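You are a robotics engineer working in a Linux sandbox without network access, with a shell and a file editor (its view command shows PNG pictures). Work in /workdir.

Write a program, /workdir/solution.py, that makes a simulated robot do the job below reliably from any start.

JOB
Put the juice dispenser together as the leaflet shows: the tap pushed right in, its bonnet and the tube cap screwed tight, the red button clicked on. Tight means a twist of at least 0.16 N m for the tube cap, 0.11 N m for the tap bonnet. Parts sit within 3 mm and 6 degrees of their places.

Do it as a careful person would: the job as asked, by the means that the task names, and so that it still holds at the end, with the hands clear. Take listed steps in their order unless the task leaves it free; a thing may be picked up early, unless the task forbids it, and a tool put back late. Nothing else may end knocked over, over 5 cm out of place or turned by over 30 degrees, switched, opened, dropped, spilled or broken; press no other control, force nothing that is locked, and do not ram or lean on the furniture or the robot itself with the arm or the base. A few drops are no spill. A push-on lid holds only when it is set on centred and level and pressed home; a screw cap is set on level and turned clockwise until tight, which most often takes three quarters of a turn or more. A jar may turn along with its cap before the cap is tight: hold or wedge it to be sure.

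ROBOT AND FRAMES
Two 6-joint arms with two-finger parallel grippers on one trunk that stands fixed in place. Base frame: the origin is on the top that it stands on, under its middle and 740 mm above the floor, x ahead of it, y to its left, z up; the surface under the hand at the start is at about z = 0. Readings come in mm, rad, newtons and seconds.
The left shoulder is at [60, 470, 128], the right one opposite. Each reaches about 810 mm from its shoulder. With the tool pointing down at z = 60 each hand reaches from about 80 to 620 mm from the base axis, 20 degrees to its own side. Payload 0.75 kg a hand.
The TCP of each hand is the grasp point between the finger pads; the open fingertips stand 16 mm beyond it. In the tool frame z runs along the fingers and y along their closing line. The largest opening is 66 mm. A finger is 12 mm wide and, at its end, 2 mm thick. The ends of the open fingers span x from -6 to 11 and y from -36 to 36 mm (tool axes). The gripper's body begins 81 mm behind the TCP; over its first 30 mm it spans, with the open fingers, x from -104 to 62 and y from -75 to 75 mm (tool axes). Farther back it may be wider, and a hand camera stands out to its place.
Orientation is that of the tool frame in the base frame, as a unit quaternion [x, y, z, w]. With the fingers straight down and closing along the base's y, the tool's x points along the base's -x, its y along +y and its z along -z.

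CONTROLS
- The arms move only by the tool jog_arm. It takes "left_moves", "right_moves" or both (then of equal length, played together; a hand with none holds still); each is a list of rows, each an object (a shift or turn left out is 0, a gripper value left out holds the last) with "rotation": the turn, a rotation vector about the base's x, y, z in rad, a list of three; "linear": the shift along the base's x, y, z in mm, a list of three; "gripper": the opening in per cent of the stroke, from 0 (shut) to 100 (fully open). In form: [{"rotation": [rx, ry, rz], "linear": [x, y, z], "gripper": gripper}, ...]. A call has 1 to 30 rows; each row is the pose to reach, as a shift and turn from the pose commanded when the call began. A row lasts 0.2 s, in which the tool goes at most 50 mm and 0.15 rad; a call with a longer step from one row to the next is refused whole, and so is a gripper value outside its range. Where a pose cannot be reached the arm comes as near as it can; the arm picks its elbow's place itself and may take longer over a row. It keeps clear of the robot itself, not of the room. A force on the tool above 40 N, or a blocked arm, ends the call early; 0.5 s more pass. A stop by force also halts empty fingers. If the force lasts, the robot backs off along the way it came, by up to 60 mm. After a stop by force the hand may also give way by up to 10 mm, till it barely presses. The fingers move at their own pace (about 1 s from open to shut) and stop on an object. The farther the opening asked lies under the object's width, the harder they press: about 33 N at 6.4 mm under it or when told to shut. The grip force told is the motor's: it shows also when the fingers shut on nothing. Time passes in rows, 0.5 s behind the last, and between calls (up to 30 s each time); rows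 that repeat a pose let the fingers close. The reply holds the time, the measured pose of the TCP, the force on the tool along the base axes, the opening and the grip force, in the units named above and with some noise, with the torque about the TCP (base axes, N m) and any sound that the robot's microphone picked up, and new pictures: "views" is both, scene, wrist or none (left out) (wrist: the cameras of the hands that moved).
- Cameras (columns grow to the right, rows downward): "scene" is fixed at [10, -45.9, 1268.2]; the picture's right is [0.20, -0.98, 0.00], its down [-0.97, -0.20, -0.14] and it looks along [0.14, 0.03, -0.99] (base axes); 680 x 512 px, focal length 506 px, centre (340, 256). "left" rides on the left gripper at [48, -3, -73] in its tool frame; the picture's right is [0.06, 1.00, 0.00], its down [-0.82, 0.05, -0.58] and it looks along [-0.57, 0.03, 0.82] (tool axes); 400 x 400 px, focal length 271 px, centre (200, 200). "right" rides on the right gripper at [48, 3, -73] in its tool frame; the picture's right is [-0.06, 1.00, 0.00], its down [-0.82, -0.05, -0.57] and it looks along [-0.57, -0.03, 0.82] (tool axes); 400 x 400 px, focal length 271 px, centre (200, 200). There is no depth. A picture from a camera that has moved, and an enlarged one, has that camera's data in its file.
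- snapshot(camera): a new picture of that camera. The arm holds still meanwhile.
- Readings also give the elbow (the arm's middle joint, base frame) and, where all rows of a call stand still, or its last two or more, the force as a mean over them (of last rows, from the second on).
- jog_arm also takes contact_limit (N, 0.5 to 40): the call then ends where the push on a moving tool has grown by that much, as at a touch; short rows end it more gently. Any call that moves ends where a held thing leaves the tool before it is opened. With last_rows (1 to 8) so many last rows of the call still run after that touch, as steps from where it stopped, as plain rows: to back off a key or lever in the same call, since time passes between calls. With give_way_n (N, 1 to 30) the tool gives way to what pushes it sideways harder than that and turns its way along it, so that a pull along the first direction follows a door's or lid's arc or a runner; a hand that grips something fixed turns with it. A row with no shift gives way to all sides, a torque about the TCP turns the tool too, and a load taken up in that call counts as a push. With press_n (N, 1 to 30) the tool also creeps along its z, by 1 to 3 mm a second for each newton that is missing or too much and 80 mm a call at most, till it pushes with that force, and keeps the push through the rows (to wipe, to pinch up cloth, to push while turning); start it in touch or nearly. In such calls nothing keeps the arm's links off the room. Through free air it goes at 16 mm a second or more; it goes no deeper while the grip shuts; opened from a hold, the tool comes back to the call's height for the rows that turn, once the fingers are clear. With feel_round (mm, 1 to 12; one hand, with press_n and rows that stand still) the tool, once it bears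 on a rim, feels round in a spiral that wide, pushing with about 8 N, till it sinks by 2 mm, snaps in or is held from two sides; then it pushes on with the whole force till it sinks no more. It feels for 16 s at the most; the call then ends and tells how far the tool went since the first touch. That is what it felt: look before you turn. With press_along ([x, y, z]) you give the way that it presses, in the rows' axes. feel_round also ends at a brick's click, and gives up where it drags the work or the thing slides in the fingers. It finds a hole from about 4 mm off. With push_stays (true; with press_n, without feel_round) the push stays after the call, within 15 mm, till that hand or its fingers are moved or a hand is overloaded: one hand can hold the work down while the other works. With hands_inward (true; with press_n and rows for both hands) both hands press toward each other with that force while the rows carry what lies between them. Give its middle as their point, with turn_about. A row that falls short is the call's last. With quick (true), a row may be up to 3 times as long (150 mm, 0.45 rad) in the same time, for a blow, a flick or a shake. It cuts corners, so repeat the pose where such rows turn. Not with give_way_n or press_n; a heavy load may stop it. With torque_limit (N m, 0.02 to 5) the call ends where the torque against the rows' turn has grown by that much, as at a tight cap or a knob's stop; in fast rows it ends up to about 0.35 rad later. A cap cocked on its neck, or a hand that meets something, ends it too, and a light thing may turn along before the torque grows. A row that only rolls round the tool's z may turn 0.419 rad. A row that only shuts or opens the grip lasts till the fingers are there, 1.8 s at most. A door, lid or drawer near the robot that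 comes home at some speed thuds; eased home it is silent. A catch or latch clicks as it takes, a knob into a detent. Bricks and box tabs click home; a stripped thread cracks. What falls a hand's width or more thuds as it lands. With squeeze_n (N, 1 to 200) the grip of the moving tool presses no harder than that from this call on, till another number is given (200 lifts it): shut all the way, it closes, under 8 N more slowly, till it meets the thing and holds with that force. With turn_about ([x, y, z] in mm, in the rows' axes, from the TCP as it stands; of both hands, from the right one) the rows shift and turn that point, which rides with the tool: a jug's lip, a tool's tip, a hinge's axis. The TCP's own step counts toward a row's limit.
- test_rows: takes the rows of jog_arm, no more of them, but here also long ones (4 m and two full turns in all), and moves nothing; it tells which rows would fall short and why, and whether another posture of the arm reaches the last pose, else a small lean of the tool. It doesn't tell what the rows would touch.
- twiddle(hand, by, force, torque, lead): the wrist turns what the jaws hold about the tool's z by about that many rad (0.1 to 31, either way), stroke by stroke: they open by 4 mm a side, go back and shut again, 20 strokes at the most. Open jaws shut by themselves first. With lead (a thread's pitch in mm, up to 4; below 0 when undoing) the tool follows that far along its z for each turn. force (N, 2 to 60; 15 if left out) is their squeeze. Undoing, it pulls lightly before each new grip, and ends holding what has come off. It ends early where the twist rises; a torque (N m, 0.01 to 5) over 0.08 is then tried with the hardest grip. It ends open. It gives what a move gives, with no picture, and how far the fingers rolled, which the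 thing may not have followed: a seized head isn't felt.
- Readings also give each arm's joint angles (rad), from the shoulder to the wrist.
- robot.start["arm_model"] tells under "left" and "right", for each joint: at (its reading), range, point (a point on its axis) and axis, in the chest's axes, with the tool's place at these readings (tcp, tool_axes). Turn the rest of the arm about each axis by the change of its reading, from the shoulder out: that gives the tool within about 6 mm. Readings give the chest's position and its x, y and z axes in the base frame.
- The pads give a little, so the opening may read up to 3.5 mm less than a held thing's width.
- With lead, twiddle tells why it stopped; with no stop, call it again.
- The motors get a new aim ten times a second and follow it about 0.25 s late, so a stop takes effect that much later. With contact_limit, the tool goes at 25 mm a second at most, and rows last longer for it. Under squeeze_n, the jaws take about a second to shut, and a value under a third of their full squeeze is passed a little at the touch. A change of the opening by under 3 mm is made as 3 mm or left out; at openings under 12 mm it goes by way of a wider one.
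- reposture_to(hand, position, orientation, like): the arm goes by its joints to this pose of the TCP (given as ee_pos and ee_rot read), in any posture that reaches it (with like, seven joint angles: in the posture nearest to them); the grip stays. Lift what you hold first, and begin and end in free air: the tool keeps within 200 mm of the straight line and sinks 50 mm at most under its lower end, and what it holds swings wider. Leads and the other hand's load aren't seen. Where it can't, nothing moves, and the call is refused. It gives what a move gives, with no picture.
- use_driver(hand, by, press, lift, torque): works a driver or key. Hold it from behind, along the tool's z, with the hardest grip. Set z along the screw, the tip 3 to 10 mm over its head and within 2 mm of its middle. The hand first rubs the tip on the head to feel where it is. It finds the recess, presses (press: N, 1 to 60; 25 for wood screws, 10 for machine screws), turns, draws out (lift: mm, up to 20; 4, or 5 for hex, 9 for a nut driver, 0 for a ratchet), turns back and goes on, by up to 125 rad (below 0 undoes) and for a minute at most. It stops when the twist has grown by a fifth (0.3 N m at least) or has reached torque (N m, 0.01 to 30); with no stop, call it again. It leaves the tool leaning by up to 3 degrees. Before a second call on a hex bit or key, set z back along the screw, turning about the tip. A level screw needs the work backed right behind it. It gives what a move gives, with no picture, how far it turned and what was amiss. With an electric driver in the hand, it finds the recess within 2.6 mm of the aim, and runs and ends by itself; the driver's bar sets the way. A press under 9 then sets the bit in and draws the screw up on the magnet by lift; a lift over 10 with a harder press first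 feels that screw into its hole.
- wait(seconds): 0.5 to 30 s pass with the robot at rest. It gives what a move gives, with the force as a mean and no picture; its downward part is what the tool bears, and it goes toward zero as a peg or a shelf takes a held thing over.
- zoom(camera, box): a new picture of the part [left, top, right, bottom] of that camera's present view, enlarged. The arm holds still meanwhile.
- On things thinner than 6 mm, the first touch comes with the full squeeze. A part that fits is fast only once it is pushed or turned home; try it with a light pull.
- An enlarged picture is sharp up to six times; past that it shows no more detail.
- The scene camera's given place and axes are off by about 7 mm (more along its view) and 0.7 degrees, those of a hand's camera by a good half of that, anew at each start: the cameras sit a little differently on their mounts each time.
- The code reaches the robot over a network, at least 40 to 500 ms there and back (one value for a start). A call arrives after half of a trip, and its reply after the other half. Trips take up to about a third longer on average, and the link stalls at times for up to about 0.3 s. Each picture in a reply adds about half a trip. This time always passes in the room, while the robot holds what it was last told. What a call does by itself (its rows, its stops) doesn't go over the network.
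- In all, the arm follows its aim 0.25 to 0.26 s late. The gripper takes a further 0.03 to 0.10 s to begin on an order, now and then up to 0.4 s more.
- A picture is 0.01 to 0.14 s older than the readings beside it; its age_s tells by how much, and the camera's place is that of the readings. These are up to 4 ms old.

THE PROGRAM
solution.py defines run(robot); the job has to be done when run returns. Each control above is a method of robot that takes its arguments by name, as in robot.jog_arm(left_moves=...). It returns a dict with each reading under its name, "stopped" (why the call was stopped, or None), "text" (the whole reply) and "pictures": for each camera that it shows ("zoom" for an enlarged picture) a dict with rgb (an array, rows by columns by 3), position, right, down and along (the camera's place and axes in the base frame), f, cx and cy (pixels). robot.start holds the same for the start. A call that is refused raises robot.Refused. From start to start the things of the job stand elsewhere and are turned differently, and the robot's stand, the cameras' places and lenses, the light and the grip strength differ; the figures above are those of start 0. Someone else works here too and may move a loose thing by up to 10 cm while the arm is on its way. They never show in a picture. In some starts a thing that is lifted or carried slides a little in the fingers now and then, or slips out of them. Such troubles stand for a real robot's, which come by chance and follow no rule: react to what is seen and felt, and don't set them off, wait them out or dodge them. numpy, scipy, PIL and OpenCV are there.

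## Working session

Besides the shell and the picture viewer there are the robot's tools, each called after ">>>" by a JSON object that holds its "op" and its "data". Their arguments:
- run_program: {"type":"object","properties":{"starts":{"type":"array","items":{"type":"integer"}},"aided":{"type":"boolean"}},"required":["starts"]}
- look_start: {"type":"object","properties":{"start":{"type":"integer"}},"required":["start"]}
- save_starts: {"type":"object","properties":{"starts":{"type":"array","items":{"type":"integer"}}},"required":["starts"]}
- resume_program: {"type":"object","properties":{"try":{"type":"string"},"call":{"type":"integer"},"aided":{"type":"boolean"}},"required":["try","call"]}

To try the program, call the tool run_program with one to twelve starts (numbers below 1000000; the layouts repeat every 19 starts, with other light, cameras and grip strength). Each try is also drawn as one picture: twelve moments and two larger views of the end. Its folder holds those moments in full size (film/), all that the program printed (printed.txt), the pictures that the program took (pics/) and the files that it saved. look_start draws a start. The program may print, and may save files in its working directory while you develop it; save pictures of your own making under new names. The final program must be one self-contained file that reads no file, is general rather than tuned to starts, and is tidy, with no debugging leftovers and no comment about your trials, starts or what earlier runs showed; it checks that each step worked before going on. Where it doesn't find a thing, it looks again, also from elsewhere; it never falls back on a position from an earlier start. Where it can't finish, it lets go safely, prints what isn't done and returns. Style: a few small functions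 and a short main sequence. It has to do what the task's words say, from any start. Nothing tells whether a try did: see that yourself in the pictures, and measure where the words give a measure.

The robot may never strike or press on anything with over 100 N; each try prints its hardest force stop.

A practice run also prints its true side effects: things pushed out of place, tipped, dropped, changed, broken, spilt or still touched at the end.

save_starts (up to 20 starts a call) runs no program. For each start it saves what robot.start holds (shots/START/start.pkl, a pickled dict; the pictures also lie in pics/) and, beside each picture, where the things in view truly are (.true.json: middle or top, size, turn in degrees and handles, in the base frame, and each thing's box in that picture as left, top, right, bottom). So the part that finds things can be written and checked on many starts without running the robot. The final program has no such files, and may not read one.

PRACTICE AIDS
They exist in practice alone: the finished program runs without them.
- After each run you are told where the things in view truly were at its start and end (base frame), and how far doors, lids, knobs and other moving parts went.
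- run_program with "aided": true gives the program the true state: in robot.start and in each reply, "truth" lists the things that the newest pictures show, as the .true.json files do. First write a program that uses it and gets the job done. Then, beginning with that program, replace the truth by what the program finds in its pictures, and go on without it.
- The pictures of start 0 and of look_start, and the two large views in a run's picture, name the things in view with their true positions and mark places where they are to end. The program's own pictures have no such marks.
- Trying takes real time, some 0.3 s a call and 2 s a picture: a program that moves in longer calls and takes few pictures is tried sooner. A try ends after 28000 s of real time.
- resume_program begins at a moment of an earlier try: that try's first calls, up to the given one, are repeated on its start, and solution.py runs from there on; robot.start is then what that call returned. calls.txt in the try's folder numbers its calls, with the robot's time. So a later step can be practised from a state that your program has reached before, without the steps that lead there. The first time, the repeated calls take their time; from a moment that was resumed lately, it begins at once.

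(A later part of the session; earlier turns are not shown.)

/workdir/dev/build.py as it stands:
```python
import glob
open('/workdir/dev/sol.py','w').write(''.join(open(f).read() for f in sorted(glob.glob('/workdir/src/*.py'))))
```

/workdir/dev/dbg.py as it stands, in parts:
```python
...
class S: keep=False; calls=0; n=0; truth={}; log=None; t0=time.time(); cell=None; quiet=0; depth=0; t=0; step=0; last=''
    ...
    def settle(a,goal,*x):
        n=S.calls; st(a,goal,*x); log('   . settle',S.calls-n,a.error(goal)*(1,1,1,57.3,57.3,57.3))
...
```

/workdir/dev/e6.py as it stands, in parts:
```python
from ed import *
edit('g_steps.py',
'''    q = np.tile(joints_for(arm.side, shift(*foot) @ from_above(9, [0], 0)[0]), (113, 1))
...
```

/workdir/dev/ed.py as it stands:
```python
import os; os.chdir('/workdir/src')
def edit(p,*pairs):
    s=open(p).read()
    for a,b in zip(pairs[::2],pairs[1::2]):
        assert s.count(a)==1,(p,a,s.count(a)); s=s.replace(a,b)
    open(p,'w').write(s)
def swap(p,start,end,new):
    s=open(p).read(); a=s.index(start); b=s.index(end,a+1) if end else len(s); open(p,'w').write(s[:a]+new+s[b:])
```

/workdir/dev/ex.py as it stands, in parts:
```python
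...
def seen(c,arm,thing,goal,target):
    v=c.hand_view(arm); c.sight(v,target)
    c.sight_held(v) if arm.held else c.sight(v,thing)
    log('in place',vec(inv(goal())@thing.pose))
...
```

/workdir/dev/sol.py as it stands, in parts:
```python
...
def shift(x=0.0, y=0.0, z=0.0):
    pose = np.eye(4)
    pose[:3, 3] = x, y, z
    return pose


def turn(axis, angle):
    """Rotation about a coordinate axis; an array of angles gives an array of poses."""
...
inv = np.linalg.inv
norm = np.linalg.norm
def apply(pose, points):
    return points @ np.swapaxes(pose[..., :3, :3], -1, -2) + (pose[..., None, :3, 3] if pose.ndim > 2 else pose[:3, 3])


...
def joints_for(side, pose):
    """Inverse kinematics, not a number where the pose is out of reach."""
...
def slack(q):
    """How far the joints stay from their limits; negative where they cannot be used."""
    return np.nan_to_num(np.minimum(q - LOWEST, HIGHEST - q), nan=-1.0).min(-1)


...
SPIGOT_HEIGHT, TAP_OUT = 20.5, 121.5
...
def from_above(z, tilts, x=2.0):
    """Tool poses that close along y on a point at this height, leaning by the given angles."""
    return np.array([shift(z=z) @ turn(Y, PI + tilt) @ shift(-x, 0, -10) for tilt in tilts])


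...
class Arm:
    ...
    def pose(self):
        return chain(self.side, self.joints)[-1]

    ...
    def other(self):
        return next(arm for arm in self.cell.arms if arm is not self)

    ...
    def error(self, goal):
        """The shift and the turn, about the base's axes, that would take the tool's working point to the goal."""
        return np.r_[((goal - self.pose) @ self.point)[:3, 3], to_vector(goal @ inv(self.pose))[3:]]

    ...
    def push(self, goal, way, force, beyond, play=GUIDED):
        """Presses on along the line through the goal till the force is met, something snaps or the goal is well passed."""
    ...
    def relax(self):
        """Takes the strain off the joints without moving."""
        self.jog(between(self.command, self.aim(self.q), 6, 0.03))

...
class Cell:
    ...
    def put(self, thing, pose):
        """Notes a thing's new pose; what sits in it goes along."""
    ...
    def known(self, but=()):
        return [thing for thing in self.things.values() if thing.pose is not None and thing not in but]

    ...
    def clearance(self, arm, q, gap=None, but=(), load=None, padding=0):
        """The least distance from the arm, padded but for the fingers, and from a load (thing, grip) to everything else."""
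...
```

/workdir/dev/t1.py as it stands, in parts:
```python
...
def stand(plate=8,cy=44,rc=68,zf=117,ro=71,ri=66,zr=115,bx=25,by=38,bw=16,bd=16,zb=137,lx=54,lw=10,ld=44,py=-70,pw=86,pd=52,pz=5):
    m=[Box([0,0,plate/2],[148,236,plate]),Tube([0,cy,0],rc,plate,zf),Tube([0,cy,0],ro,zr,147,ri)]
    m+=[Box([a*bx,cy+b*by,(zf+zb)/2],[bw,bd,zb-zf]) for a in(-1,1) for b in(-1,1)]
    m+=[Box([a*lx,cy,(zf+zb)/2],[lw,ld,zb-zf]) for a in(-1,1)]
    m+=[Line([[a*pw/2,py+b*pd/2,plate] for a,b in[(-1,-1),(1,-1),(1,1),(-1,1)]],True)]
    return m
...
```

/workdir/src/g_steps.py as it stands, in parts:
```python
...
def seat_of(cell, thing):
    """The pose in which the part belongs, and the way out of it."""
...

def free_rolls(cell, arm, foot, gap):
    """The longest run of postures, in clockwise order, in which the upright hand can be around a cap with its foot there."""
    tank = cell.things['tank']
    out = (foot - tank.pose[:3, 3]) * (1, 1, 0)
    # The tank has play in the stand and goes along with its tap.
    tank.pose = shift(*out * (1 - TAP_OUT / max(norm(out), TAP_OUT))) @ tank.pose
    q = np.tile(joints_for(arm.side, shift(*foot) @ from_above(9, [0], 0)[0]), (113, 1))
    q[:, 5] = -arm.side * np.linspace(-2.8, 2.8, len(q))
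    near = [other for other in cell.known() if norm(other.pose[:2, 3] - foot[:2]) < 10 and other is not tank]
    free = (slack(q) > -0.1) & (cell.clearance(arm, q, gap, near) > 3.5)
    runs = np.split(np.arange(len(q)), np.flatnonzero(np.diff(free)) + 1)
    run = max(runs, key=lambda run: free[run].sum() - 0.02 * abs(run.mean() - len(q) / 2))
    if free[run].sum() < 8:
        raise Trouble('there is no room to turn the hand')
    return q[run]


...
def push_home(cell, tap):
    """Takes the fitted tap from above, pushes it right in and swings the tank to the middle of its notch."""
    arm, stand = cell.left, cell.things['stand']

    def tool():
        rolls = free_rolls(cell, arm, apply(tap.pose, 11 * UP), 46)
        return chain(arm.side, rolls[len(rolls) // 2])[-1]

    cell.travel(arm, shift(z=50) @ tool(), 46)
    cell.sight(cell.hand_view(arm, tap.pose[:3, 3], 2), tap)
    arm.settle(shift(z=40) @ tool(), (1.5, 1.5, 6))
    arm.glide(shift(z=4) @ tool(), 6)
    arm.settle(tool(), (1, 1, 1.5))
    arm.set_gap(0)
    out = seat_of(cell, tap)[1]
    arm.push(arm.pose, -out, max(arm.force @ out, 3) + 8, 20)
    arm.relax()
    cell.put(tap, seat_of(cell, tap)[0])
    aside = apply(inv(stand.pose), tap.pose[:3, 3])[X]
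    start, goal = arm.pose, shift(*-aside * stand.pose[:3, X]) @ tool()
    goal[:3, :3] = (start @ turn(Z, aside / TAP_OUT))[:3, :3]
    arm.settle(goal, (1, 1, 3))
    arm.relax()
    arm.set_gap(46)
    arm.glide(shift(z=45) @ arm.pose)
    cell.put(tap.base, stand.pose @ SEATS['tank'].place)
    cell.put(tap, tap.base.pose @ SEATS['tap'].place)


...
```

```bash
cd /workdir/dev; ./lg 100_start222 "=== STEP 13" "> recover" all | grep -v "follow err" | cut -c1-170 | head -120
```

```text
=== STEP 13 square the tap up #1146 t2439
> is_seated left tap #1146 t2439
 . #1147 t2443 jog_ l 14 g66 [322.7 162.7 319.7] F [0. -1. 2.] M [0.06, -0.04, 0.01] gap 65.5 lead 358 
 . #1148 zoom left
 fit 220 rest ok l stand score 0.53 n 363 sur 1.5 moved [0.4 -0.1 -0. 0.4 0.4 -0.2] vs truth [-0.7 4.4 0.6 0.5 0.3 -0.3]
 fit 221 rest ok l tank score 0.38 n 245 sur 2.2 moved [2. -0.7 -0.8 -0. -0.2 -3.4] vs truth [0.4 4.2 -0.1 0.2 -0.2 -0.1]
 fit 222 rest ok l tap score 0.60 n 296 sur 2.2 moved [-6.5 -1.6 -0.8 2.6 -0.1 -4.2] vs truth [0.4 3.9 0.7 2.8 -0.1 -0.3]
 . #1149 t2453 jog_ l 30 g66 [225.1 136.1 289.8] F [-0. -6. 2.] M [0.09, 0.04, 0.14] gap 65.5 lead 108 
 . #1150 t2454 jog_ l 3 g66 [213.1 130.1 295. ] F [0. -6. 2.] M [0.1, 0.06, 0.13] gap 65.5 lead 14 
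 . #1151 zoom left
 fit 223 rest ok l stand score 0.57 n 208 sur 0.8 moved [-0.4 0.6 0.5 0.1 -0. 0. ] vs truth [-0.9 4.8 1. 0.4 0.1 -0.2]
 fit 224 rest ok l tank score 0.35 n 394 sur 1.1 moved [0.1 0.4 0.3 0.2 0.1 -0.3] vs truth [-0.3 4.9 0.9 0.4 0.1 -0.3]
 fit 225 rest ok l tap score 0.45 n 252 sur 1.7 moved [-1.4 0.3 0.3 0.2 0.6 -0.3] vs truth [-1. 4.3 1. 3. 0.5 -0.6]
 . #1152 t2464 jog_ l 30 g66 [243.8 76.4 334.9] F [-1. 7. -5.] M [-0.09, -0.1, -0.04] gap 65.5 lead 74 
 . #1153 t2469 jog_ l 20 g66 [255.5 33.9 309.5] F [-4. 10. -6.] M [-0.13, -0.08, -0.05] gap 65.5 lead 58 
 . #1154 zoom left
 fit 226 rest ok l stand score 0.60 n 236 sur 1.0 moved [-0.8 -0. 0. 0.2 0.1 0.1] vs truth [-1.4 4.5 0.7 0.5 0.2 -0.1]
 fit 227 rest ok l tank score 0.40 n 380 sur 0.8 moved [-0. -0.6 -0.3 0. 0.1 -0. ] vs truth [-0.3 4. 0.3 0.2 0.1 -0.2]
 fit 228 rest ok l tap score 0.41 n 268 sur 1.2 moved [-0.4 -0.2 0.1 -0. 0.4 0. ] vs truth [-0.8 3.9 0.9 2.9 0.8 -0.5]
 misfit [0.3 1.1 2.7 2.7]
 TRUTH tap [306.0, 71.0, 150.0] yaw 92.0 tilt 2 [121.0, 179.0] in seat [-0.1 -0.9 -1.2 0. 0. -0. ]
< is_seated True
> push_home tap #1154 t2469
 . #1155 t2479 jog_ l 30 g46 [287.4 88. 302.5] F [3. -8. 3.] M [-0.04, 0.01, 0.0] gap 45.5 lead 63 
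 . #1156 t2483 jog_ l 16 g46 [325.1 70.6 235.7] F [-2. 1. 0.] M [0.03, 0.09, 0.0] gap 45.5 lead 96 
 . #1157 zoom left
 fit 229 rest ok l tap score 0.54 n 389 sur 4.3 moved [0.5 -1.1 -0.4 -1.3 0.2 0.5] vs truth [-0.2 3. 0.5 1.5 0.7 0. ]
 . #1158 t2485 jog_ l 1 [325.6 70.1 221.6] F [4. -6. 3.] M [0.09, 0.1, 0.06] gap 45.5 lead 20 
 . settle 1 [-0.3 1.5 3.3 0. -0.4 0.2]
 . #1159 t2488 jog_ l 7 [326.5 71.7 187.9] F [6. -9. 3.] M [0.1, 0.12, -0.04] gap 45.5 lead 45 
 . #1160 t2489 jog_ l 1 [325.4 72.8 185.7] F [4. -6. -0.] M [-0.09, -0.03, -0.01] gap 45.5 lead 21 
 . #1161 t2490 jog_ l 1 [324.9 72.5 185.7] F [2. -4. -1.] M [-0.11, 0.0, -0.03] gap 45.5 lead 19 
 . settle 2 [0.4 -0.9 -0.9 0.4 0.2 -0.3]
 . #1162 t2491 jog_ l 1 g0 [325. 72.7 184.7] F [2. -1. 0.] M [-0.18, -0.02, 0.01] gap 31.0 lead 19 
 . #1163 t2492 jog_ l 1 [324.8 72.8 184.9] F [4. -6. 1.] M [-0.1, -0.02, -0.01] gap 31.0 lead 19 
 . #1164 t2494 jog_ l 1 [323.3 73.5 184.8] F [8. -10. 3.] M [0.11, -0.02, 0.02] gap 31.0 lead 20 
 . #1165 t2495 jog_ l 1 [323. 74. 185.5] F [9. -9. 1.] M [0.07, -0.02, 0.02] gap 31.0 lead 20 
 . #1166 t2496 jog_ l 1 [322.8 74.3 185.7] F [9. -10. 3.] M [0.05, -0.01, 0.05] gap 31.0 lead 21 
 . #1167 t2497 jog_ l 1 [322.5 74.3 186. ] F [10. -9. 2.] M [0.06, -0.02, 0.01] gap 31.0 lead 21 
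 . #1168 t2498 jog_ l 1 [322.2 75.1 186.1] F [10. -10. 2.] M [0.06, 0.02, 0.02] gap 31.0 lead 23 
 . #1169 t2499 jog_ l 1 [322. 76. 186.1] F [11. -9. 1.] M [0.07, 0.08, 0.01] gap 31.0 lead 24 
 . #1170 t2501 jog_ l 1 [322. 76.1 186.2] F [11. -7. 3.] M [0.03, 0.11, 0.03] gap 31.0 lead 26 
 . #1171 t2502 jog_ l 1 [321.9 76. 186.2] F [12. -7. 3.] M [0.08, 0.08, -0.01] gap 31.0 lead 28 
 . #1172 t2504 jog_ l 5 [322.4 75.3 185.5] F [4. -6. 4.] M [0.17, 0.12, -0.06] gap 31.0 lead 31 
 . #1173 t2505 jog_ l 1 [322.5 76.3 185.4] F [5. -8. 4.] M [0.06, 0.1, -0.09] gap 31.0 lead 15 
 . #1174 t2506 jog_ l 1 [323.1 77.7 185.1] F [5. -8. 4.] M [0.07, 0.19, -0.11] gap 31.0 lead 16 
 . #1175 t2507 jog_ l 1 [323.3 78.1 185.1] F [5. -8. 4.] M [0.1, 0.15, -0.08] gap 31.0 lead 16 
 . #1176 t2508 jog_ l 1 [323.4 78.2 185. ] F [4. -7. 3.] M [0.08, 0.1, -0.05] gap 31.0 lead 16 
 . settle 4 [1.3 0.6 0.6 -0.2 0.2 0.5]
 . #1177 t2510 jog_ l 1 [323.8 77.4 185.3] F [3. -5. 2.] M [0.18, 0.06, -0.06] gap 31.0 lead 17 
 . #1178 t2511 jog_ l 1 g46 [323.9 77.3 185.2] F [2. -4. 1.] M [0.03, 0.0, -0.03] gap 46.0 lead 14 
 . #1179 t2513 jog_ l 5 [323.8 77.8 230.1] F [-6. 7. -4.] M [-0.09, -0.14, 0.03] gap 46.0 lead 31 
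> is_seated left tap #1179 t2513
 . #1180 t2515 jog_ l 4 g66 [321.8 99.2 299.7] F [4. -6. 2.] M [0.14, 0.08, -0.03] gap 66.0 lead 63 
 . #1181 zoom left
 fit 230 rest ok l stand score 0.55 n 559 sur 0.7 moved [-0.2 -0.1 0.3 0.2 0.1 0.1] vs truth [-1.1 4.4 0.9 0.6 0.2 -0.1]
 fit 231 rest ok l tank score 0.36 n 211 sur 0.8 moved [-0.4 -0.7 -0.3 -0. 0.1 -1. ] vs truth [0.2 3.5 0.4 0.4 0.2 -0.2]
 fit 232 rest ok l tap score 0.55 n 299 sur 1.1 moved [-2.7 -1.3 -0.4 1.3 0.4 -1.3] vs truth [-0.6 3.9 0.6 1.7 0.5 -0.5]
 . #1182 t2522 jog_ l 14 g66 [201.5 126.3 289.3] F [0. -5. 2.] M [0.13, 0.01, 0.12] gap 66.0 lead 123 
 . #1183 zoom left
 fit 233 rest ok l stand score 0.55 n 195 sur 1.0 moved [-0.4 0.5 0.4 -0.1 0.1 -0.2] vs truth [-1.3 4.8 1.1 0.4 0.3 -0.2]
 fit 234 rest ok l tank score 0.35 n 417 sur 1.4 moved [-0.5 1.3 0.2 0.1 0. -0.1] vs truth [-0.1 5. 0.8 0.5 0.2 -0.3]
 fit 235 rest ok l tap score 0.43 n 252 sur 1.1 moved [-0.4 -0. 0.5 0.3 -0. -0.2] vs truth [-0.9 3.9 1.1 1.9 0.5 -0.8]
 . #1184 t2531 jog_ l 30 g66 [184.8 225. 256.3] F [1. -4. 3.] M [0.12, 0.01, 0.02] gap 66.0 lead 102 
 . #1185 t2538 jog_ l 30 g66 [273.1 190.3 277.6] F [-0. 1. 3.] M [0.12, 0.02, -0.07] gap 66.0 lead 102 
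 . #1186 t2540 jog_ l 2 g66 [282.1 191.5 275.3] F [-0. 0. 3.] M [0.12, 0.03, -0.13] gap 66.0 lead 12 
 . #1187 zoom left
 fit 236 rest ok l stand score 0.49 n 369 sur 0.8 moved [-0. 0.3 0.1 0.1 0.2 -0. ] vs truth [-1.1 4.8 0.9 0.6 0.4 -0.2]
 fit 237 rest ok l tank score 0.42 n 240 sur 1.2 moved [0.5 0.1 -0.4 -0.1 -0.2 -0.2] vs truth [0.6 4.4 0.2 0.3 -0.1 -0.4]
 fit 238 rest ok l tap score 0.51 n 310 sur 1.1 moved [0.3 0.5 -0.2 0.3 -0.1 -0. ] vs truth [-0.4 4.4 0.8 2.1 0.4 -0.8]
 misfit [0. 1.3 1.6 1.7]
 TRUTH tap [306.0, 75.0, 150.0] yaw 95.0 tilt 2 [122.0, 179.0] in seat [0.2 -1.2 -1.2 0. 0. 0. ]
< is_seated True
> push_home tap #1187 t2540
 . #1188 t2549 jog_ l 30 g46 [272.2 123.7 306.3] F [-4. 3. -4.] M [-0.13, -0.05, 0.09] gap 46.0 lead 78 
 . #1189 t2556 jog_ l 30 g46 [324.1 78.8 234. ] F [-4. 7. -3.] M [0.09, 0.07, 0.02] gap 46.0 lead 110 
 . #1190 t2557 jog_ l 1 g46 [324.2 78.4 233.9] F [-5. 7. -3.] M [0.12, 0.1, -0.03] gap 46.0 lead 10 
 . #1191 zoom left
 fit 239 rest ok l tap score 0.52 n 381 sur 2.9 moved [0. -0.6 -0.1 -0.7 0.6 0.2] vs truth [-0.5 3.5 0.8 1.3 1. -0.5]
 . #1192 t2560 jog_ l 1 [325.8 75.5 231. ] F [1. -1. 3.] M [0.08, 0.15, -0.02] gap 46.0 lead 13 
 . settle 1 [-1.1 0.9 -5.9 0.9 0.6 -0.1]
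 . #1193 t2562 jog_ l 8 [324.9 75.2 188.1] F [6. -9. 2.] M [0.18, 0.02, -0.03] gap 46.0 lead 49 
 . #1194 t2564 jog_ l 1 [324.8 75.7 186. ] F [5. -9. 2.] M [0.13, 0.02, 0.0] gap 46.0 lead 21 
 . settle 1 [-0.1 0.6 -0.8 0.6 0. -0.1]
 . #1195 t2565 jog_ l 1 g0 [325.2 76.1 186. ] F [6. -8. 3.] M [0.12, 0.18, -0.06] gap 31.2 lead 19 
 . #1196 t2566 jog_ l 1 [324.7 76.2 186.5] F [6. -7. 2.] M [-0.05, 0.0, -0.02] gap 31.2 lead 18 
 . #1197 t2568 jog_ l 1 [322.9 77.2 186.5] F [7. -9. 2.] M [0.05, 0.06, 0.03] gap 31.2 lead 19 
 . #1198 t2569 jog_ l 1 [322.6 78.1 186.5] F [9. -9. 2.] M [0.07, 0.0, 0.04] gap 31.1 lead 20 
 . #1199 t2570 jog_ l 1 [322.2 78.5 186.8] F [9. -9. 3.] M [0.03, 0.06, 0.01] gap 31.1 lead 20 
 . #1200 t2571 jog_ l 1 [322. 78.9 187. ] F [9. -6. 1.] M [0.01, -0.01, 0.05] gap 31.1 lead 22 
 . #1201 t2572 jog_ l 1 [321.9 78.8 187.2] F [10. -5. 1.] M [-0.03, -0.03, -0.01] gap 31.1 lead 23 
 . #1202 t2574 jog_ l 1 [321.9 78.8 187.3] F [10. -5. 2.] M [0.05, 0.09, -0.03] gap 31.1 lead 25 
 . #1203 t2575 jog_ l 1 [321.9 78.7 187.3] F [11. -6. 2.] M [0.12, 0.1, -0.03] gap 31.1 lead 27 
 . #1204 t2576 jog_ l 1 [321.7 78.6 187.4] F [12. -6. 3.] M [0.07, 0.11, -0.02] gap 31.1 lead 29 
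 . #1205 t2577 jog_ l 1 [321.4 78. 187.6] F [13. -6. 4.] M [0.1, 0.14, -0.02] gap 31.1 lead 31 
 . #1206 t2578 jog_ l 1 [321.4 77.8 187.7] F [14. -6. 5.] M [0.12, 0.11, -0.04] gap 31.1 lead 33 
 . #1207 t2579 jog_ l 1 [321.3 77.8 187.8] F [13. -4. 2.] M [-0.07, -0.02, -0.01] gap 31.1 lead 35 
 . #1208 t2580 jog_ l 1 [321.1 78.2 187.9] F [16. -6. 3.] M [0.09, -0.05, 0.06] gap 31.1 lead 38 
 . #1209 t2583 jog_ l 6 [321.4 77.8 187.6] F [2. -1. 1.] M [0.07, 0.06, -0.01] gap 31.1 lead 40 
 . #1210 t2584 jog_ l 1 [322.3 78.4 187.6] F [-2. 1. -0.] M [0.1, 0.05, -0.01] gap 31.1 lead 15 
 . #1211 t2585 jog_ l 1 [324.4 78.3 187.6] F [0. -2. 2.] M [0.17, 0.1, -0.05] gap 31.1 lead 13 
 . settle 2 [0.2 0.9 -2.3 0.2 0. 0.6]
 . #1212 t2586 jog_ l 1 [324.9 77.7 187.5] F [1. -1. -0.] M [0.08, 0.0, -0.02] gap 31.1 lead 11 
 . #1213 t2588 jog_ l 1 g46 [324.9 77.7 187.5] F [-0. 0. -2.] M [-0.05, -0.08, 0.0] gap 46.1 lead 14 
 . #1214 t2590 jog_ l 5 [325.4 77.3 231.6] F [-5. 6. -3.] M [-0.12, -0.11, 0.0] gap 46.1 lead 30 
> is_seated left tap #1214 t2590
 . #1215 t2592 jog_ l 3 g66 [316.5 88.2 288.4] F [0. -1. -4.] M [-0.15, -0.04, 0.03] gap 66.0 lead 48 
 . #1216 zoom left
 fit 240 rest ok l stand score 0.61 n 692 sur 0.4 moved [0.2 -0.2 0.3 0.1 -0.1 -0. ] vs truth [-0.9 4.4 1.1 0.6 0.2 -0.2]
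 fit 241 rest ok l tank score 0.45 n 281 sur 1.2 moved [-0.3 1.1 0.1 0.1 0.2 -0.8] vs truth [0.4 4.1 0.9 0.6 0.5 -0. ]
 fit 242 rest ok l tap score 0.59 n 313 sur 2.1 moved [-3.2 -1.2 -0.9 2.8 1.8 -1.6] vs truth [-2. 4. 0.1 3.3 2. -1.7]
 . #1217 t2602 jog_ l 30 g66 [220.9 84.1 336.6] F [-2. 8. -6.] M [-0.13, 0.0, -0.06] gap 66.0 lead 93 
 . #1218 t2604 jog_ l 5 g66 [217.1 46.9 307. ] F [-1. 10. -5.] M [0.09, 0.14, 0.02] gap 66.0 lead 55 
 . #1219 zoom left
 fit 243 rest ok l stand score 0.58 n 99 sur 0.5 moved [-0.4 -0.1 0.1 0.1 -0. 0. ] vs truth [-1.3 4.1 0.9 0.6 0.2 -0.2]
 fit 244 rest ok l tank score 0.35 n 251 sur 1.2 moved [-0.8 0.6 -0.6 -0.1 -0. -0. ] vs truth [-0.1 4.3 0.3 0.4 0.3 -0. ]
 fit 245 rest ok l tap score 0.39 n 246 sur 0.6 moved [0.1 -0. 0.5 0.1 -0.2 0.1] vs truth [-1.9 4. 0.6 3.3 1.8 -1.6]
 . #1220 t2613 jog_ l 30 g66 [261.1 174.6 282.5] F [3. -4. 3.] M [0.12, 0.02, -0.07] gap 66.0 lead 141 
 . #1221 t2614 jog_ l 2 g66 [265.7 180.1 279.4] F [4. -4. 2.] M [0.1, 0.03, -0.12] gap 66.0 lead 15 
 . #1222 zoom left
```

```bash
cd /workdir/dev; for s in 222 226 232 224; do echo "#### $s"; ./lg 100_start$s "=== STEP 13" "=== STEP 14" | grep -E "misfit|TRUTH|push_home|XXXX|recover|right_tube" | cut -c1-150 | head -34; cat ../runs/100_start$s/printed.txt | tail -8 | cut -c1-200; done
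```

```text
#### 222
 misfit [0.3 1.1 2.7 2.7]
 TRUTH tap [306.0, 71.0, 150.0] yaw 92.0 tilt 2 [121.0, 179.0] in seat [-0.1 -0.9 -1.2 0. 0. -0. ]
> push_home tap #1154 t2469
 misfit [0. 1.3 1.6 1.7]
 TRUTH tap [306.0, 75.0, 150.0] yaw 95.0 tilt 2 [122.0, 179.0] in seat [0.2 -1.2 -1.2 0. 0. 0. ]
> push_home tap #1187 t2540
 misfit [0.3 2.5 2.9 2.9]
 TRUTH tap [306.0, 76.0, 150.0] yaw 96.0 tilt 2 [121.0, 179.0] in seat [1.5 -2.2 -1.2 0. 0. 1. ]
> push_home tap #1222 t2614
> recover #1251 t2667
-> right_tube tube #1266 t2708
 misfit [0.3 4.4 2.4 2.7]
 TRUTH tap [307.0, 76.0, 150.0] yaw 95.0 tilt 2 [121.0, 179.0] in seat [0.9 -4.2 -1.2 0. 0. 0. ]
> push_home tap #1287 t2781
 misfit [0.9 5.4 1.3 1.6]
 TRUTH tap [308.0, 78.0, 150.0] yaw 97.0 tilt 2 [121.0, 179.0] in seat [0.6 -5.3 -1.2 0. 0. 1. ]
> push_home tap #1318 t2841
 misfit [0.9 5.4 1.5 1.7]
 TRUTH tap [311.0, 76.0, 150.0] yaw 96.0 tilt 2 [121.0, 179.0] in seat [-0.8 -5.2 -1.2 0. 0. 0. ]
> push_home tap #1349 t2908
> recover #1378 t2958
-> right_tube tube #1393 t2999
 misfit [1.6 8.7 2.8 2.8]
 TRUTH tap [312.0, 78.0, 150.0] yaw 96.0 tilt 3 [120.0, 179.0] in seat [-0.2 -9.3 -1.2 0. 0. 0. ]
> push_home tap #1414 t3079
 misfit [0.4 7.3 1. 1. ]
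 TRUTH tap [312.0, 76.0, 150.0] yaw 97.0 tilt 2 [121.0, 179.0] in seat [-0.5 -6.2 -1.2 0. 0. 1. ]
> push_home tap #1446 t3142
 misfit [2.5 10.6 4. 4. ]
 TRUTH tap [313.0, 78.0, 149.0] yaw 96.0 tilt 4 [118.0, 179.0] in seat [0.7 -10.4 -2.2 0. 0. 0. ]
> push_home tap #1488 t3226
> recover #1521 t3283
-> right_tube tube #1534 t3319
XXXX right_tube raised: the tube is not where it was ['right_tube', 'seize', 'spot']
tank: the tank is not where it was
tap: the tap does not stay right in and straight
tap: the tap does not stay right in and straight
tap: the tap does not stay right in and straight
tap: the tube is not where it was
tap: the tube is not where it was
Stopped: too much goes wrong with the tap. Not done: square the tap up, put the lid on
#### 226
 misfit [0.6 1.2 2.3 2.3]
 TRUTH tap [149.0, 61.0, 150.0] yaw -92.0 tilt 2 [121.0, 179.0] in seat [0.1 -0.9 -1.2 0. 0. 0. ]
> push_home tap #1424 t2372
 misfit [0.8 2.9 1.3 1.7]
 TRUTH tap [146.0, 56.0, 150.0] yaw -89.0 tilt 2 [121.0, 179.0] in seat [0.4 -2.8 -1.2 0. 0. 0. ]
> push_home tap #1459 t2428
 misfit [0.6 5.5 1.6 1.6]
 TRUTH tap [144.0, 56.0, 150.0] yaw -89.0 tilt 2 [121.0, 179.0] in seat [0.4 -4.8 -1.2 0. 0. 0. ]
> push_home tap #1500 t2495
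> recover #1534 t2534
-> right_tube tube #1548 t2568
 misfit [0.6 8.6 2.7 2.7]
 TRUTH tap [142.0, 54.0, 150.0] yaw -90.0 tilt 2 [121.0, 179.0] in seat [-2.2 -8.8 -1.2 0. 0. -2. ]
> push_home tap #1570 t2638
 misfit [1.6 6.3 3.7 5.5]
 TRUTH tap [142.0, 56.0, 150.0] yaw -89.0 tilt 3 [120.0, 179.0] in seat [0.3 -6.8 -1.2 0. 0. 0. ]
> push_home tap #1610 t2706
 misfit [0.6 10.2 4.3 4.6]
 TRUTH tap [141.0, 56.0, 149.0] yaw -89.0 tilt 4 [118.0, 179.0] in seat [-0.7 -10.8 -2.2 0. 0. 0. ]
> push_home tap #1651 t2767
> recover #1684 t2806
-> right_tube tube #1698 t2842
 misfit [1. 9.2 3.9 4. ]
 TRUTH tap [140.0, 56.0, 149.0] yaw -89.0 tilt 4 [119.0, 179.0] in seat [0.3 -8.8 -2.2 0. 0. 0. ]
> push_home tap #1719 t2913
 misfit [2.8 7.6 4. 4.3]
 TRUTH tap [140.0, 56.0, 150.0] yaw -88.0 tilt 3 [120.0, 179.0] in seat [0.7 -8.8 -1.2 0. 0. 1. ]
> recover #1758 t2962
-> right_tube tube #1773 t3005
XXXX right_tube raised: the tube is not where it was ['right_tube', 'seize', 'spot']
> recover #1777 t3017
-> right_tube tube #1791 t3053
XXXX right_tube raised: the tube is not where it was ['right_tube', 'seize', 'spot']
pan: the cap is not where it was
pan: the pan does not sit in its place
tap: the tap does not stay right in and straight
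tap: the tap does not stay right in and straight
tap: the tap does not show in its spigot
tap: the tube is not where it was
tap: the tube is not where it was
Stopped: too much goes wrong with the tap. Not done: square the tap up, put the lid on
#### 232
 misfit [0.1 1.6 2.1 2.2]
 TRUTH tap [149.0, 67.0, 150.0] yaw -93.0 tilt 2 [121.0, 179.0] in seat [-0.3 -0.9 -1.2 0. 0. -0. ]
> push_home tap #1429 t2805
 misfit [0.5 5.2 2.1 2.1]
 TRUTH tap [145.0, 63.0, 150.0] yaw -90.0 tilt 2 [121.0, 179.0] in seat [1. -4.8 -1.2 0. 0. 1. ]
> push_home tap #1462 t2858
 misfit [0.5 6.2 2.3 5.5]
 TRUTH tap [144.0, 63.0, 150.0] yaw -91.0 tilt 2 [121.0, 179.0] in seat [0.6 -5.8 -1.2 0. 0. 0. ]
> push_home tap #1500 t2926
> recover #1528 t2970
-> right_tube tube #1542 t3007
 misfit [1.5 9.6 3.9 4. ]
 TRUTH tap [143.0, 62.0, 149.0] yaw -91.0 tilt 3 [119.0, 179.0] in seat [0.7 -9.8 -2.2 0. 0. 0. ]
> push_home tap #1565 t3093
 misfit [2.2 10.2 3.6 3.7]
 TRUTH tap [141.0, 63.0, 149.0] yaw -90.0 tilt 4 [118.0, 179.0] in seat [1.1 -9.8 -2.2 0. 0. 1. ]
> push_home tap #1607 t3167
 misfit [1.6 8.6 2.9 2.9]
 TRUTH tap [141.0, 63.0, 149.0] yaw -91.0 tilt 3 [120.0, 179.0] in seat [0.7 -8.8 -2.2 0. 0. 0. ]
> push_home tap #1642 t3229
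> recover #1673 t3275
-> right_tube tube #1687 t3313
 misfit [3.5 11.7 5.2 5.2]
 TRUTH tap [138.0, 61.0, 147.0] yaw -88.0 tilt 9 [114.0, 180.0] in seat [0.8 -13.8 -4.2 0. 0. 2. ]
> recover #1710 t3394
-> right_tube tube #1725 t3443
 misfit [5. 10.9 4.5 4.6]
 TRUTH tap [138.0, 61.0, 147.0] yaw -88.0 tilt 9 [114.0, 180.0] in seat [0.8 -13.8 -4.2 0. 0. 2. ]
> recover #1747 t3528
-> right_tube tube #1762 t3576
 misfit [0.2 0.6 0.1 0.1]
 TRUTH tap [138.0, 61.0, 147.0] yaw -88.0 tilt 9 [114.0, 180.0] in seat [0.8 -13.8 -4.2 0. 0. 2. ]
pan: the pan does not sit in its place
bonnet: stopped in row 5 (right hand): the held thing left the tool; the commanded pose is now the measured one
tap: the tap does not stay right in and straight
tap: the tap does not stay right in and straight
tap: the tap does not show in its spigot
tap: the tap does not show in its spigot
tap: the tap does not show in its spigot
Stopped: too much goes wrong with the tap. Not done: square the tap up, put the lid on
#### 224
 misfit [0.5 1.4 2.3 2.3]
 TRUTH tap [153.0, 79.0, 150.0] yaw -97.0 tilt 2 [121.0, 179.0] in seat [-0.2 -0.5 -1.2 0. 0. 0. ]
> push_home tap #1479 t3093
 misfit [0.4 1.1 1.7 1.8]
 TRUTH tap [152.0, 71.0, 150.0] yaw -91.0 tilt 2 [121.0, 179.0] in seat [-0.4 -0.8 -1.2 0. 0. 0. ]
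> push_home tap #1511 t3157
 misfit [0.1 3. 1.4 1.5]
 TRUTH tap [152.0, 69.0, 150.0] yaw -90.0 tilt 2 [121.0, 179.0] in seat [-0. -2.8 -1.2 0. 0. 1. ]
> push_home tap #1544 t3227
> recover #1570 t3270
-> right_tube tube #1584 t3313
 misfit [1.1 2.6 2. 2.1]
 TRUTH tap [151.0, 70.0, 150.0] yaw -91.0 tilt 2 [121.0, 179.0] in seat [-0.4 -1.8 -1.2 0. 0. 0. ]
> push_home tap #1606 t3398
 misfit [0. 3.1 1.6 1.6]
 TRUTH tap [150.0, 70.0, 150.0] yaw -91.0 tilt 2 [121.0, 179.0] in seat [-0.4 -2.8 -1.2 0. 0. 0. ]
> push_home tap #1640 t3472
 misfit [0.1 2. 1.9 1.9]
 TRUTH tap [151.0, 70.0, 150.0] yaw -91.0 tilt 2 [121.0, 179.0] in seat [-0.4 -1.8 -1.2 0. 0. 0. ]
> push_home tap #1674 t3545
> recover #1699 t3588
-> right_tube tube #1713 t3631
 misfit [0.8 3.4 2.3 2.6]
 TRUTH tap [151.0, 69.0, 150.0] yaw -90.0 tilt 2 [121.0, 179.0] in seat [1. -3.8 -1.2 0. 0. 1. ]
> push_home tap #1735 t3720
 misfit [0.9 1.5 1.6 1.6]
 TRUTH tap [151.0, 69.0, 150.0] yaw -90.0 tilt 1 [122.0, 179.0] in seat [1. -1.8 -1.2 0. 0. 1. ]
pan: the pan does not sit in its place
grid: the grid does not go in
grid: the grid does not go in
tap: the tap does not stay right in and straight
tap: the tap does not stay right in and straight
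```

```bash
cd /workdir/dev; cat > /tmp/e1.py <<'EOF'
from ed import *
swap('g_steps.py','def free_rolls','    runs = np.split','''def free_rolls(cell, arm, foot, gap):
    """The longest run of postures, in clockwise order, in which the upright hand can be around a cap with its foot there."""
    tank = cell.things['tank']
    out = (foot - tank.pose[:3, 3]) * (1, 1, 0)
    # The tank has play in the stand, so its rim may be nearer to the tap than it was seen.
    nearer = foot - out * (1 - TAP_OUT / max(norm(out), TAP_OUT))
    q = np.tile([joints_for(arm.side, shift(*place) @ from_above(9, [0], 0)[0]) for place in (foot, nearer)], (113, 1, 1))
    q[..., 5] = -arm.side * np.linspace(-2.8, 2.8, len(q))[:, None]
    near = [other for other in cell.known() if norm(other.pose[:2, 3] - foot[:2]) < 10 and other is not tank]
    free = (slack(q[:, 0]) > -0.1) & (cell.clearance(arm, q, gap, near).min(1) > 3.5)
''')
edit('g_steps.py','    return q[run]\n','    return q[run, 0]\n',
'''    out = seat_of(cell, tap)[1]
    arm.push(arm.pose, -out, max(arm.force @ out, 3) + 8, 20)
    arm.relax()
    cell.put(tap, seat_of(cell, tap)[0])
    aside = apply(inv(stand.pose), tap.pose[:3, 3])[X]
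    start, goal = arm.pose, shift(*-aside * stand.pose[:3, X]) @ tool()
    goal[:3, :3] = (start @ turn(Z, aside / TAP_OUT))[:3, :3]
    arm.settle(goal, (1, 1, 3))
''','''    out, aside = seat_of(cell, tap)[1], apply(inv(stand.pose), tap.pose[:3, 3])[X]
    middle = shift(*-aside * stand.pose[:3, X]) @ tool() @ turn(Z, aside / TAP_OUT)
    arm.push(middle, -out, max(arm.force @ out, 3) + 8, 20)
    arm.relax()
    # The tap comes out easily, so the hand must not move outward any more.
    arm.settle(shift(*-(arm.error(middle)[:3] @ out + 0.5) * out) @ middle, (1, 1, 3))
''')
EOF
PYTHONPATH=. python3 /tmp/e1.py; python3 build.py; for s in 222 226 232 224; do grep "CHECKPOINT ck13" ../runs/100_start$s/log.txt; done
./lg 100_start220 "=== STEP 1" "> recover" | cut -c1-190 | head -90
```

```text
CHECKPOINT ck13 call 1146
CHECKPOINT ck13 call 1417
CHECKPOINT ck13 call 1421
CHECKPOINT ck13 call 1471
=== STEP 1 fit the drip grid #239 t498
> fit grid #239 t498
-> fetch grid #239 t498
--> pick left grid #239 t498
 fit 36 rest ok l grid score 0.89 n 372 sur 0.5 moved [-0.1 1.4 0.1 0.1 -0.2 0. ] vs truth [-2.6 -3.4 -0. 0.3 0.1 179.9]
 fit 37 rest ok l grid score 0.87 n 452 sur 0.4 moved [0.2 0.1 0.1 0.1 -0.1 -0. ] vs truth [-2.8 -3.6 0.1 0.4 0.2 179.8]
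 fit 38 held ok l grid score 0.84 n 337 sur 4.3 moved [-8.4 0.3 0.2 0.3 0.9 0.2] vs truth [5.2 -3.1 0.3 -0.9 0.9 179.7]
 [0.73, 0.79, 0.84, 0.63, 0.27, 0.38]
-> insert left #249 t518
 fit 39 held ok l grid score 0.80 n 337 sur 0.6 moved [-0.3 -0.3 0.2 -0.1 0.4 -0.1] vs truth [7.3 5.2 -0.2 -2. 0. 179.5]
 [0.72, 0.8, 0.72, 0.52, 0.45, 0.27]
 fit 40 rest ok l stand score 0.58 n 68 sur 1.6 moved [-0.3 -1.3 -0.2 -0. -0. -0.1] vs truth [1.6 -5.6 0.1 -0.1 -0. -0.5]
 fit 41 held ok l grid score 0.79 n 336 sur 0.4 moved [-0.1 0.3 0. -0. 0.1 -0.1] vs truth [7.8 5. 0.4 -1.7 0.2 179.3]
 [0.75, 0.79, 0.73, 0.61, 0.44, 0.44]
 fit 42 rest ok l stand score 0.73 n 79 sur 0.8 moved [-0.2 -0.6 -0.2 -0. 0. -0. ] vs truth [1.6 -5.4 0.2 -0.1 -0. -0.5]
--> enter left #256 t535
--< enter False
 fit 43 held ok l grid score 0.80 n 337 sur 0.5 moved [0. 0. -0. 0. -0. -0.] vs truth [7.9 5.5 0.2 -1.6 -0.2 179.3]
 [0.8, 0.8, 0.71, 0.59, 0.42, 0.44]
 fit 44 rest ok l stand score 0.75 n 77 sur 0.8 moved [-0.2 -0.5 0. -0. -0. -0. ] vs truth [1.5 -5.5 0.3 -0.2 -0. -0.4]
--> enter left #268 t549
--< enter False
 fit 45 held ok l grid score 0.79 n 335 sur 0.2 moved [-0. 0. 0. -0. 0. -0.] vs truth [7.3 4.9 -0.1 -1.6 0.2 179.5]
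 [0.79, 0.8, 0.73, 0.6, 0.44, 0.26]
 fit 46 rest ok l stand score 0.70 n 78 sur 0.6 moved [-0.1 -0.3 -0.1 -0. -0. -0.1] vs truth [1.6 -5.4 0.2 -0.1 -0. -0.5]
--> enter left #283 t566
--< enter False
 fit 47 held ok l grid score 0.77 n 331 sur 0.3 moved [-0.2 -0. 0.5 0.1 0.6 0. ] vs truth [7.6 5.1 -0.7 -2.3 0.4 179.4]
 [0.72, 0.77, 0.69, 0.27, 0.41, 0.26]
 fit 48 rest ok l stand score 0.72 n 78 sur 0.6 moved [0.1 -0.3 -0.2 -0.1 -0.1 -0.1] vs truth [1.8 -5.5 0.2 -0.2 -0.1 -0.5]
--> enter left #295 t580
--< enter False
 fit 49 held ok l grid score 0.78 n 331 sur 0.3 moved [-0.3 0.2 0.3 0.1 0.3 -0.1] vs truth [7.4 4.6 -0.1 -1.7 0.1 179.4]
 [0.74, 0.78, 0.7, 0.28, 0.42, 0.42]
 fit 50 rest ok l stand score 0.73 n 82 sur 0.3 moved [-0.1 -0.1 -0.1 -0. -0. -0. ] vs truth [1.6 -5.2 0.3 -0.1 -0.1 -0.5]
--> enter left #308 t596
--< enter False
 fit 51 held ok l grid score 0.77 n 332 sur 0.4 moved [0.3 -0.1 -0.2 0.1 -0. 0.1] vs truth [7.5 4.5 -0.6 -1.3 0. 179.4]
 [0.68, 0.77, 0.71, 0.6, 0.43, 0.42]
 fit 52 rest ok l stand score 0.74 n 76 sur 0.4 moved [-0. -0.2 -0.2 -0. -0. -0. ] vs truth [1.7 -5.4 0.1 -0.1 -0.1 -0.5]
--> enter left #320 t609
--< enter False
 fit 53 held ok l grid score 0.77 n 333 sur 0.9 moved [0.1 0. -0. -0. -0.1 -0. ] vs truth [7.7 4.6 -0.7 -1.1 0.4 179.4]
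 [0.77, 0.77, 0.68, 0.28, 0.47, 0.42]
 fit 54 rest ok l stand score 0.72 n 81 sur 0.2 moved [-0. -0.1 0. -0. -0. 0. ] vs truth [1.7 -5.3 0.3 -0.2 -0.1 -0.4]
--> enter left #337 t629
--< enter False
 fit 55 held ok l grid score 0.78 n 332 sur 0.3 moved [0. -0. -0. 0. -0. 0.] vs truth [8. 5. -0.2 -1.3 0.1 179.2]
 [0.78, 0.78, 0.69, 0.57, 0.41, 0.42]
 fit 56 rest ok l stand score 0.75 n 75 sur 0.4 moved [-0.1 -0.2 -0.1 -0. -0. 0. ] vs truth [1.5 -5.4 0.2 -0.1 -0.1 -0.4]
--> enter left #355 t649
--< enter False
 fit 57 held ok l grid score 0.74 n 326 sur 0.7 moved [-0.6 -0.2 0.8 -0.3 1. -0. ] vs truth [8. 5.7 -1. -2.6 -0.2 179.4]
 [0.5, 0.74, 0.65, 0.27, 0.41, 0.38]
 fit 58 rest ok l stand score 0.75 n 76 sur 0.6 moved [-0.2 -0.3 0. -0. -0. -0. ] vs truth [1.5 -5.5 0.3 -0.2 -0.1 -0.5]
--> enter left #367 t663
--< enter False
XXXX insert raised: the grid does not go in ['insert']
```

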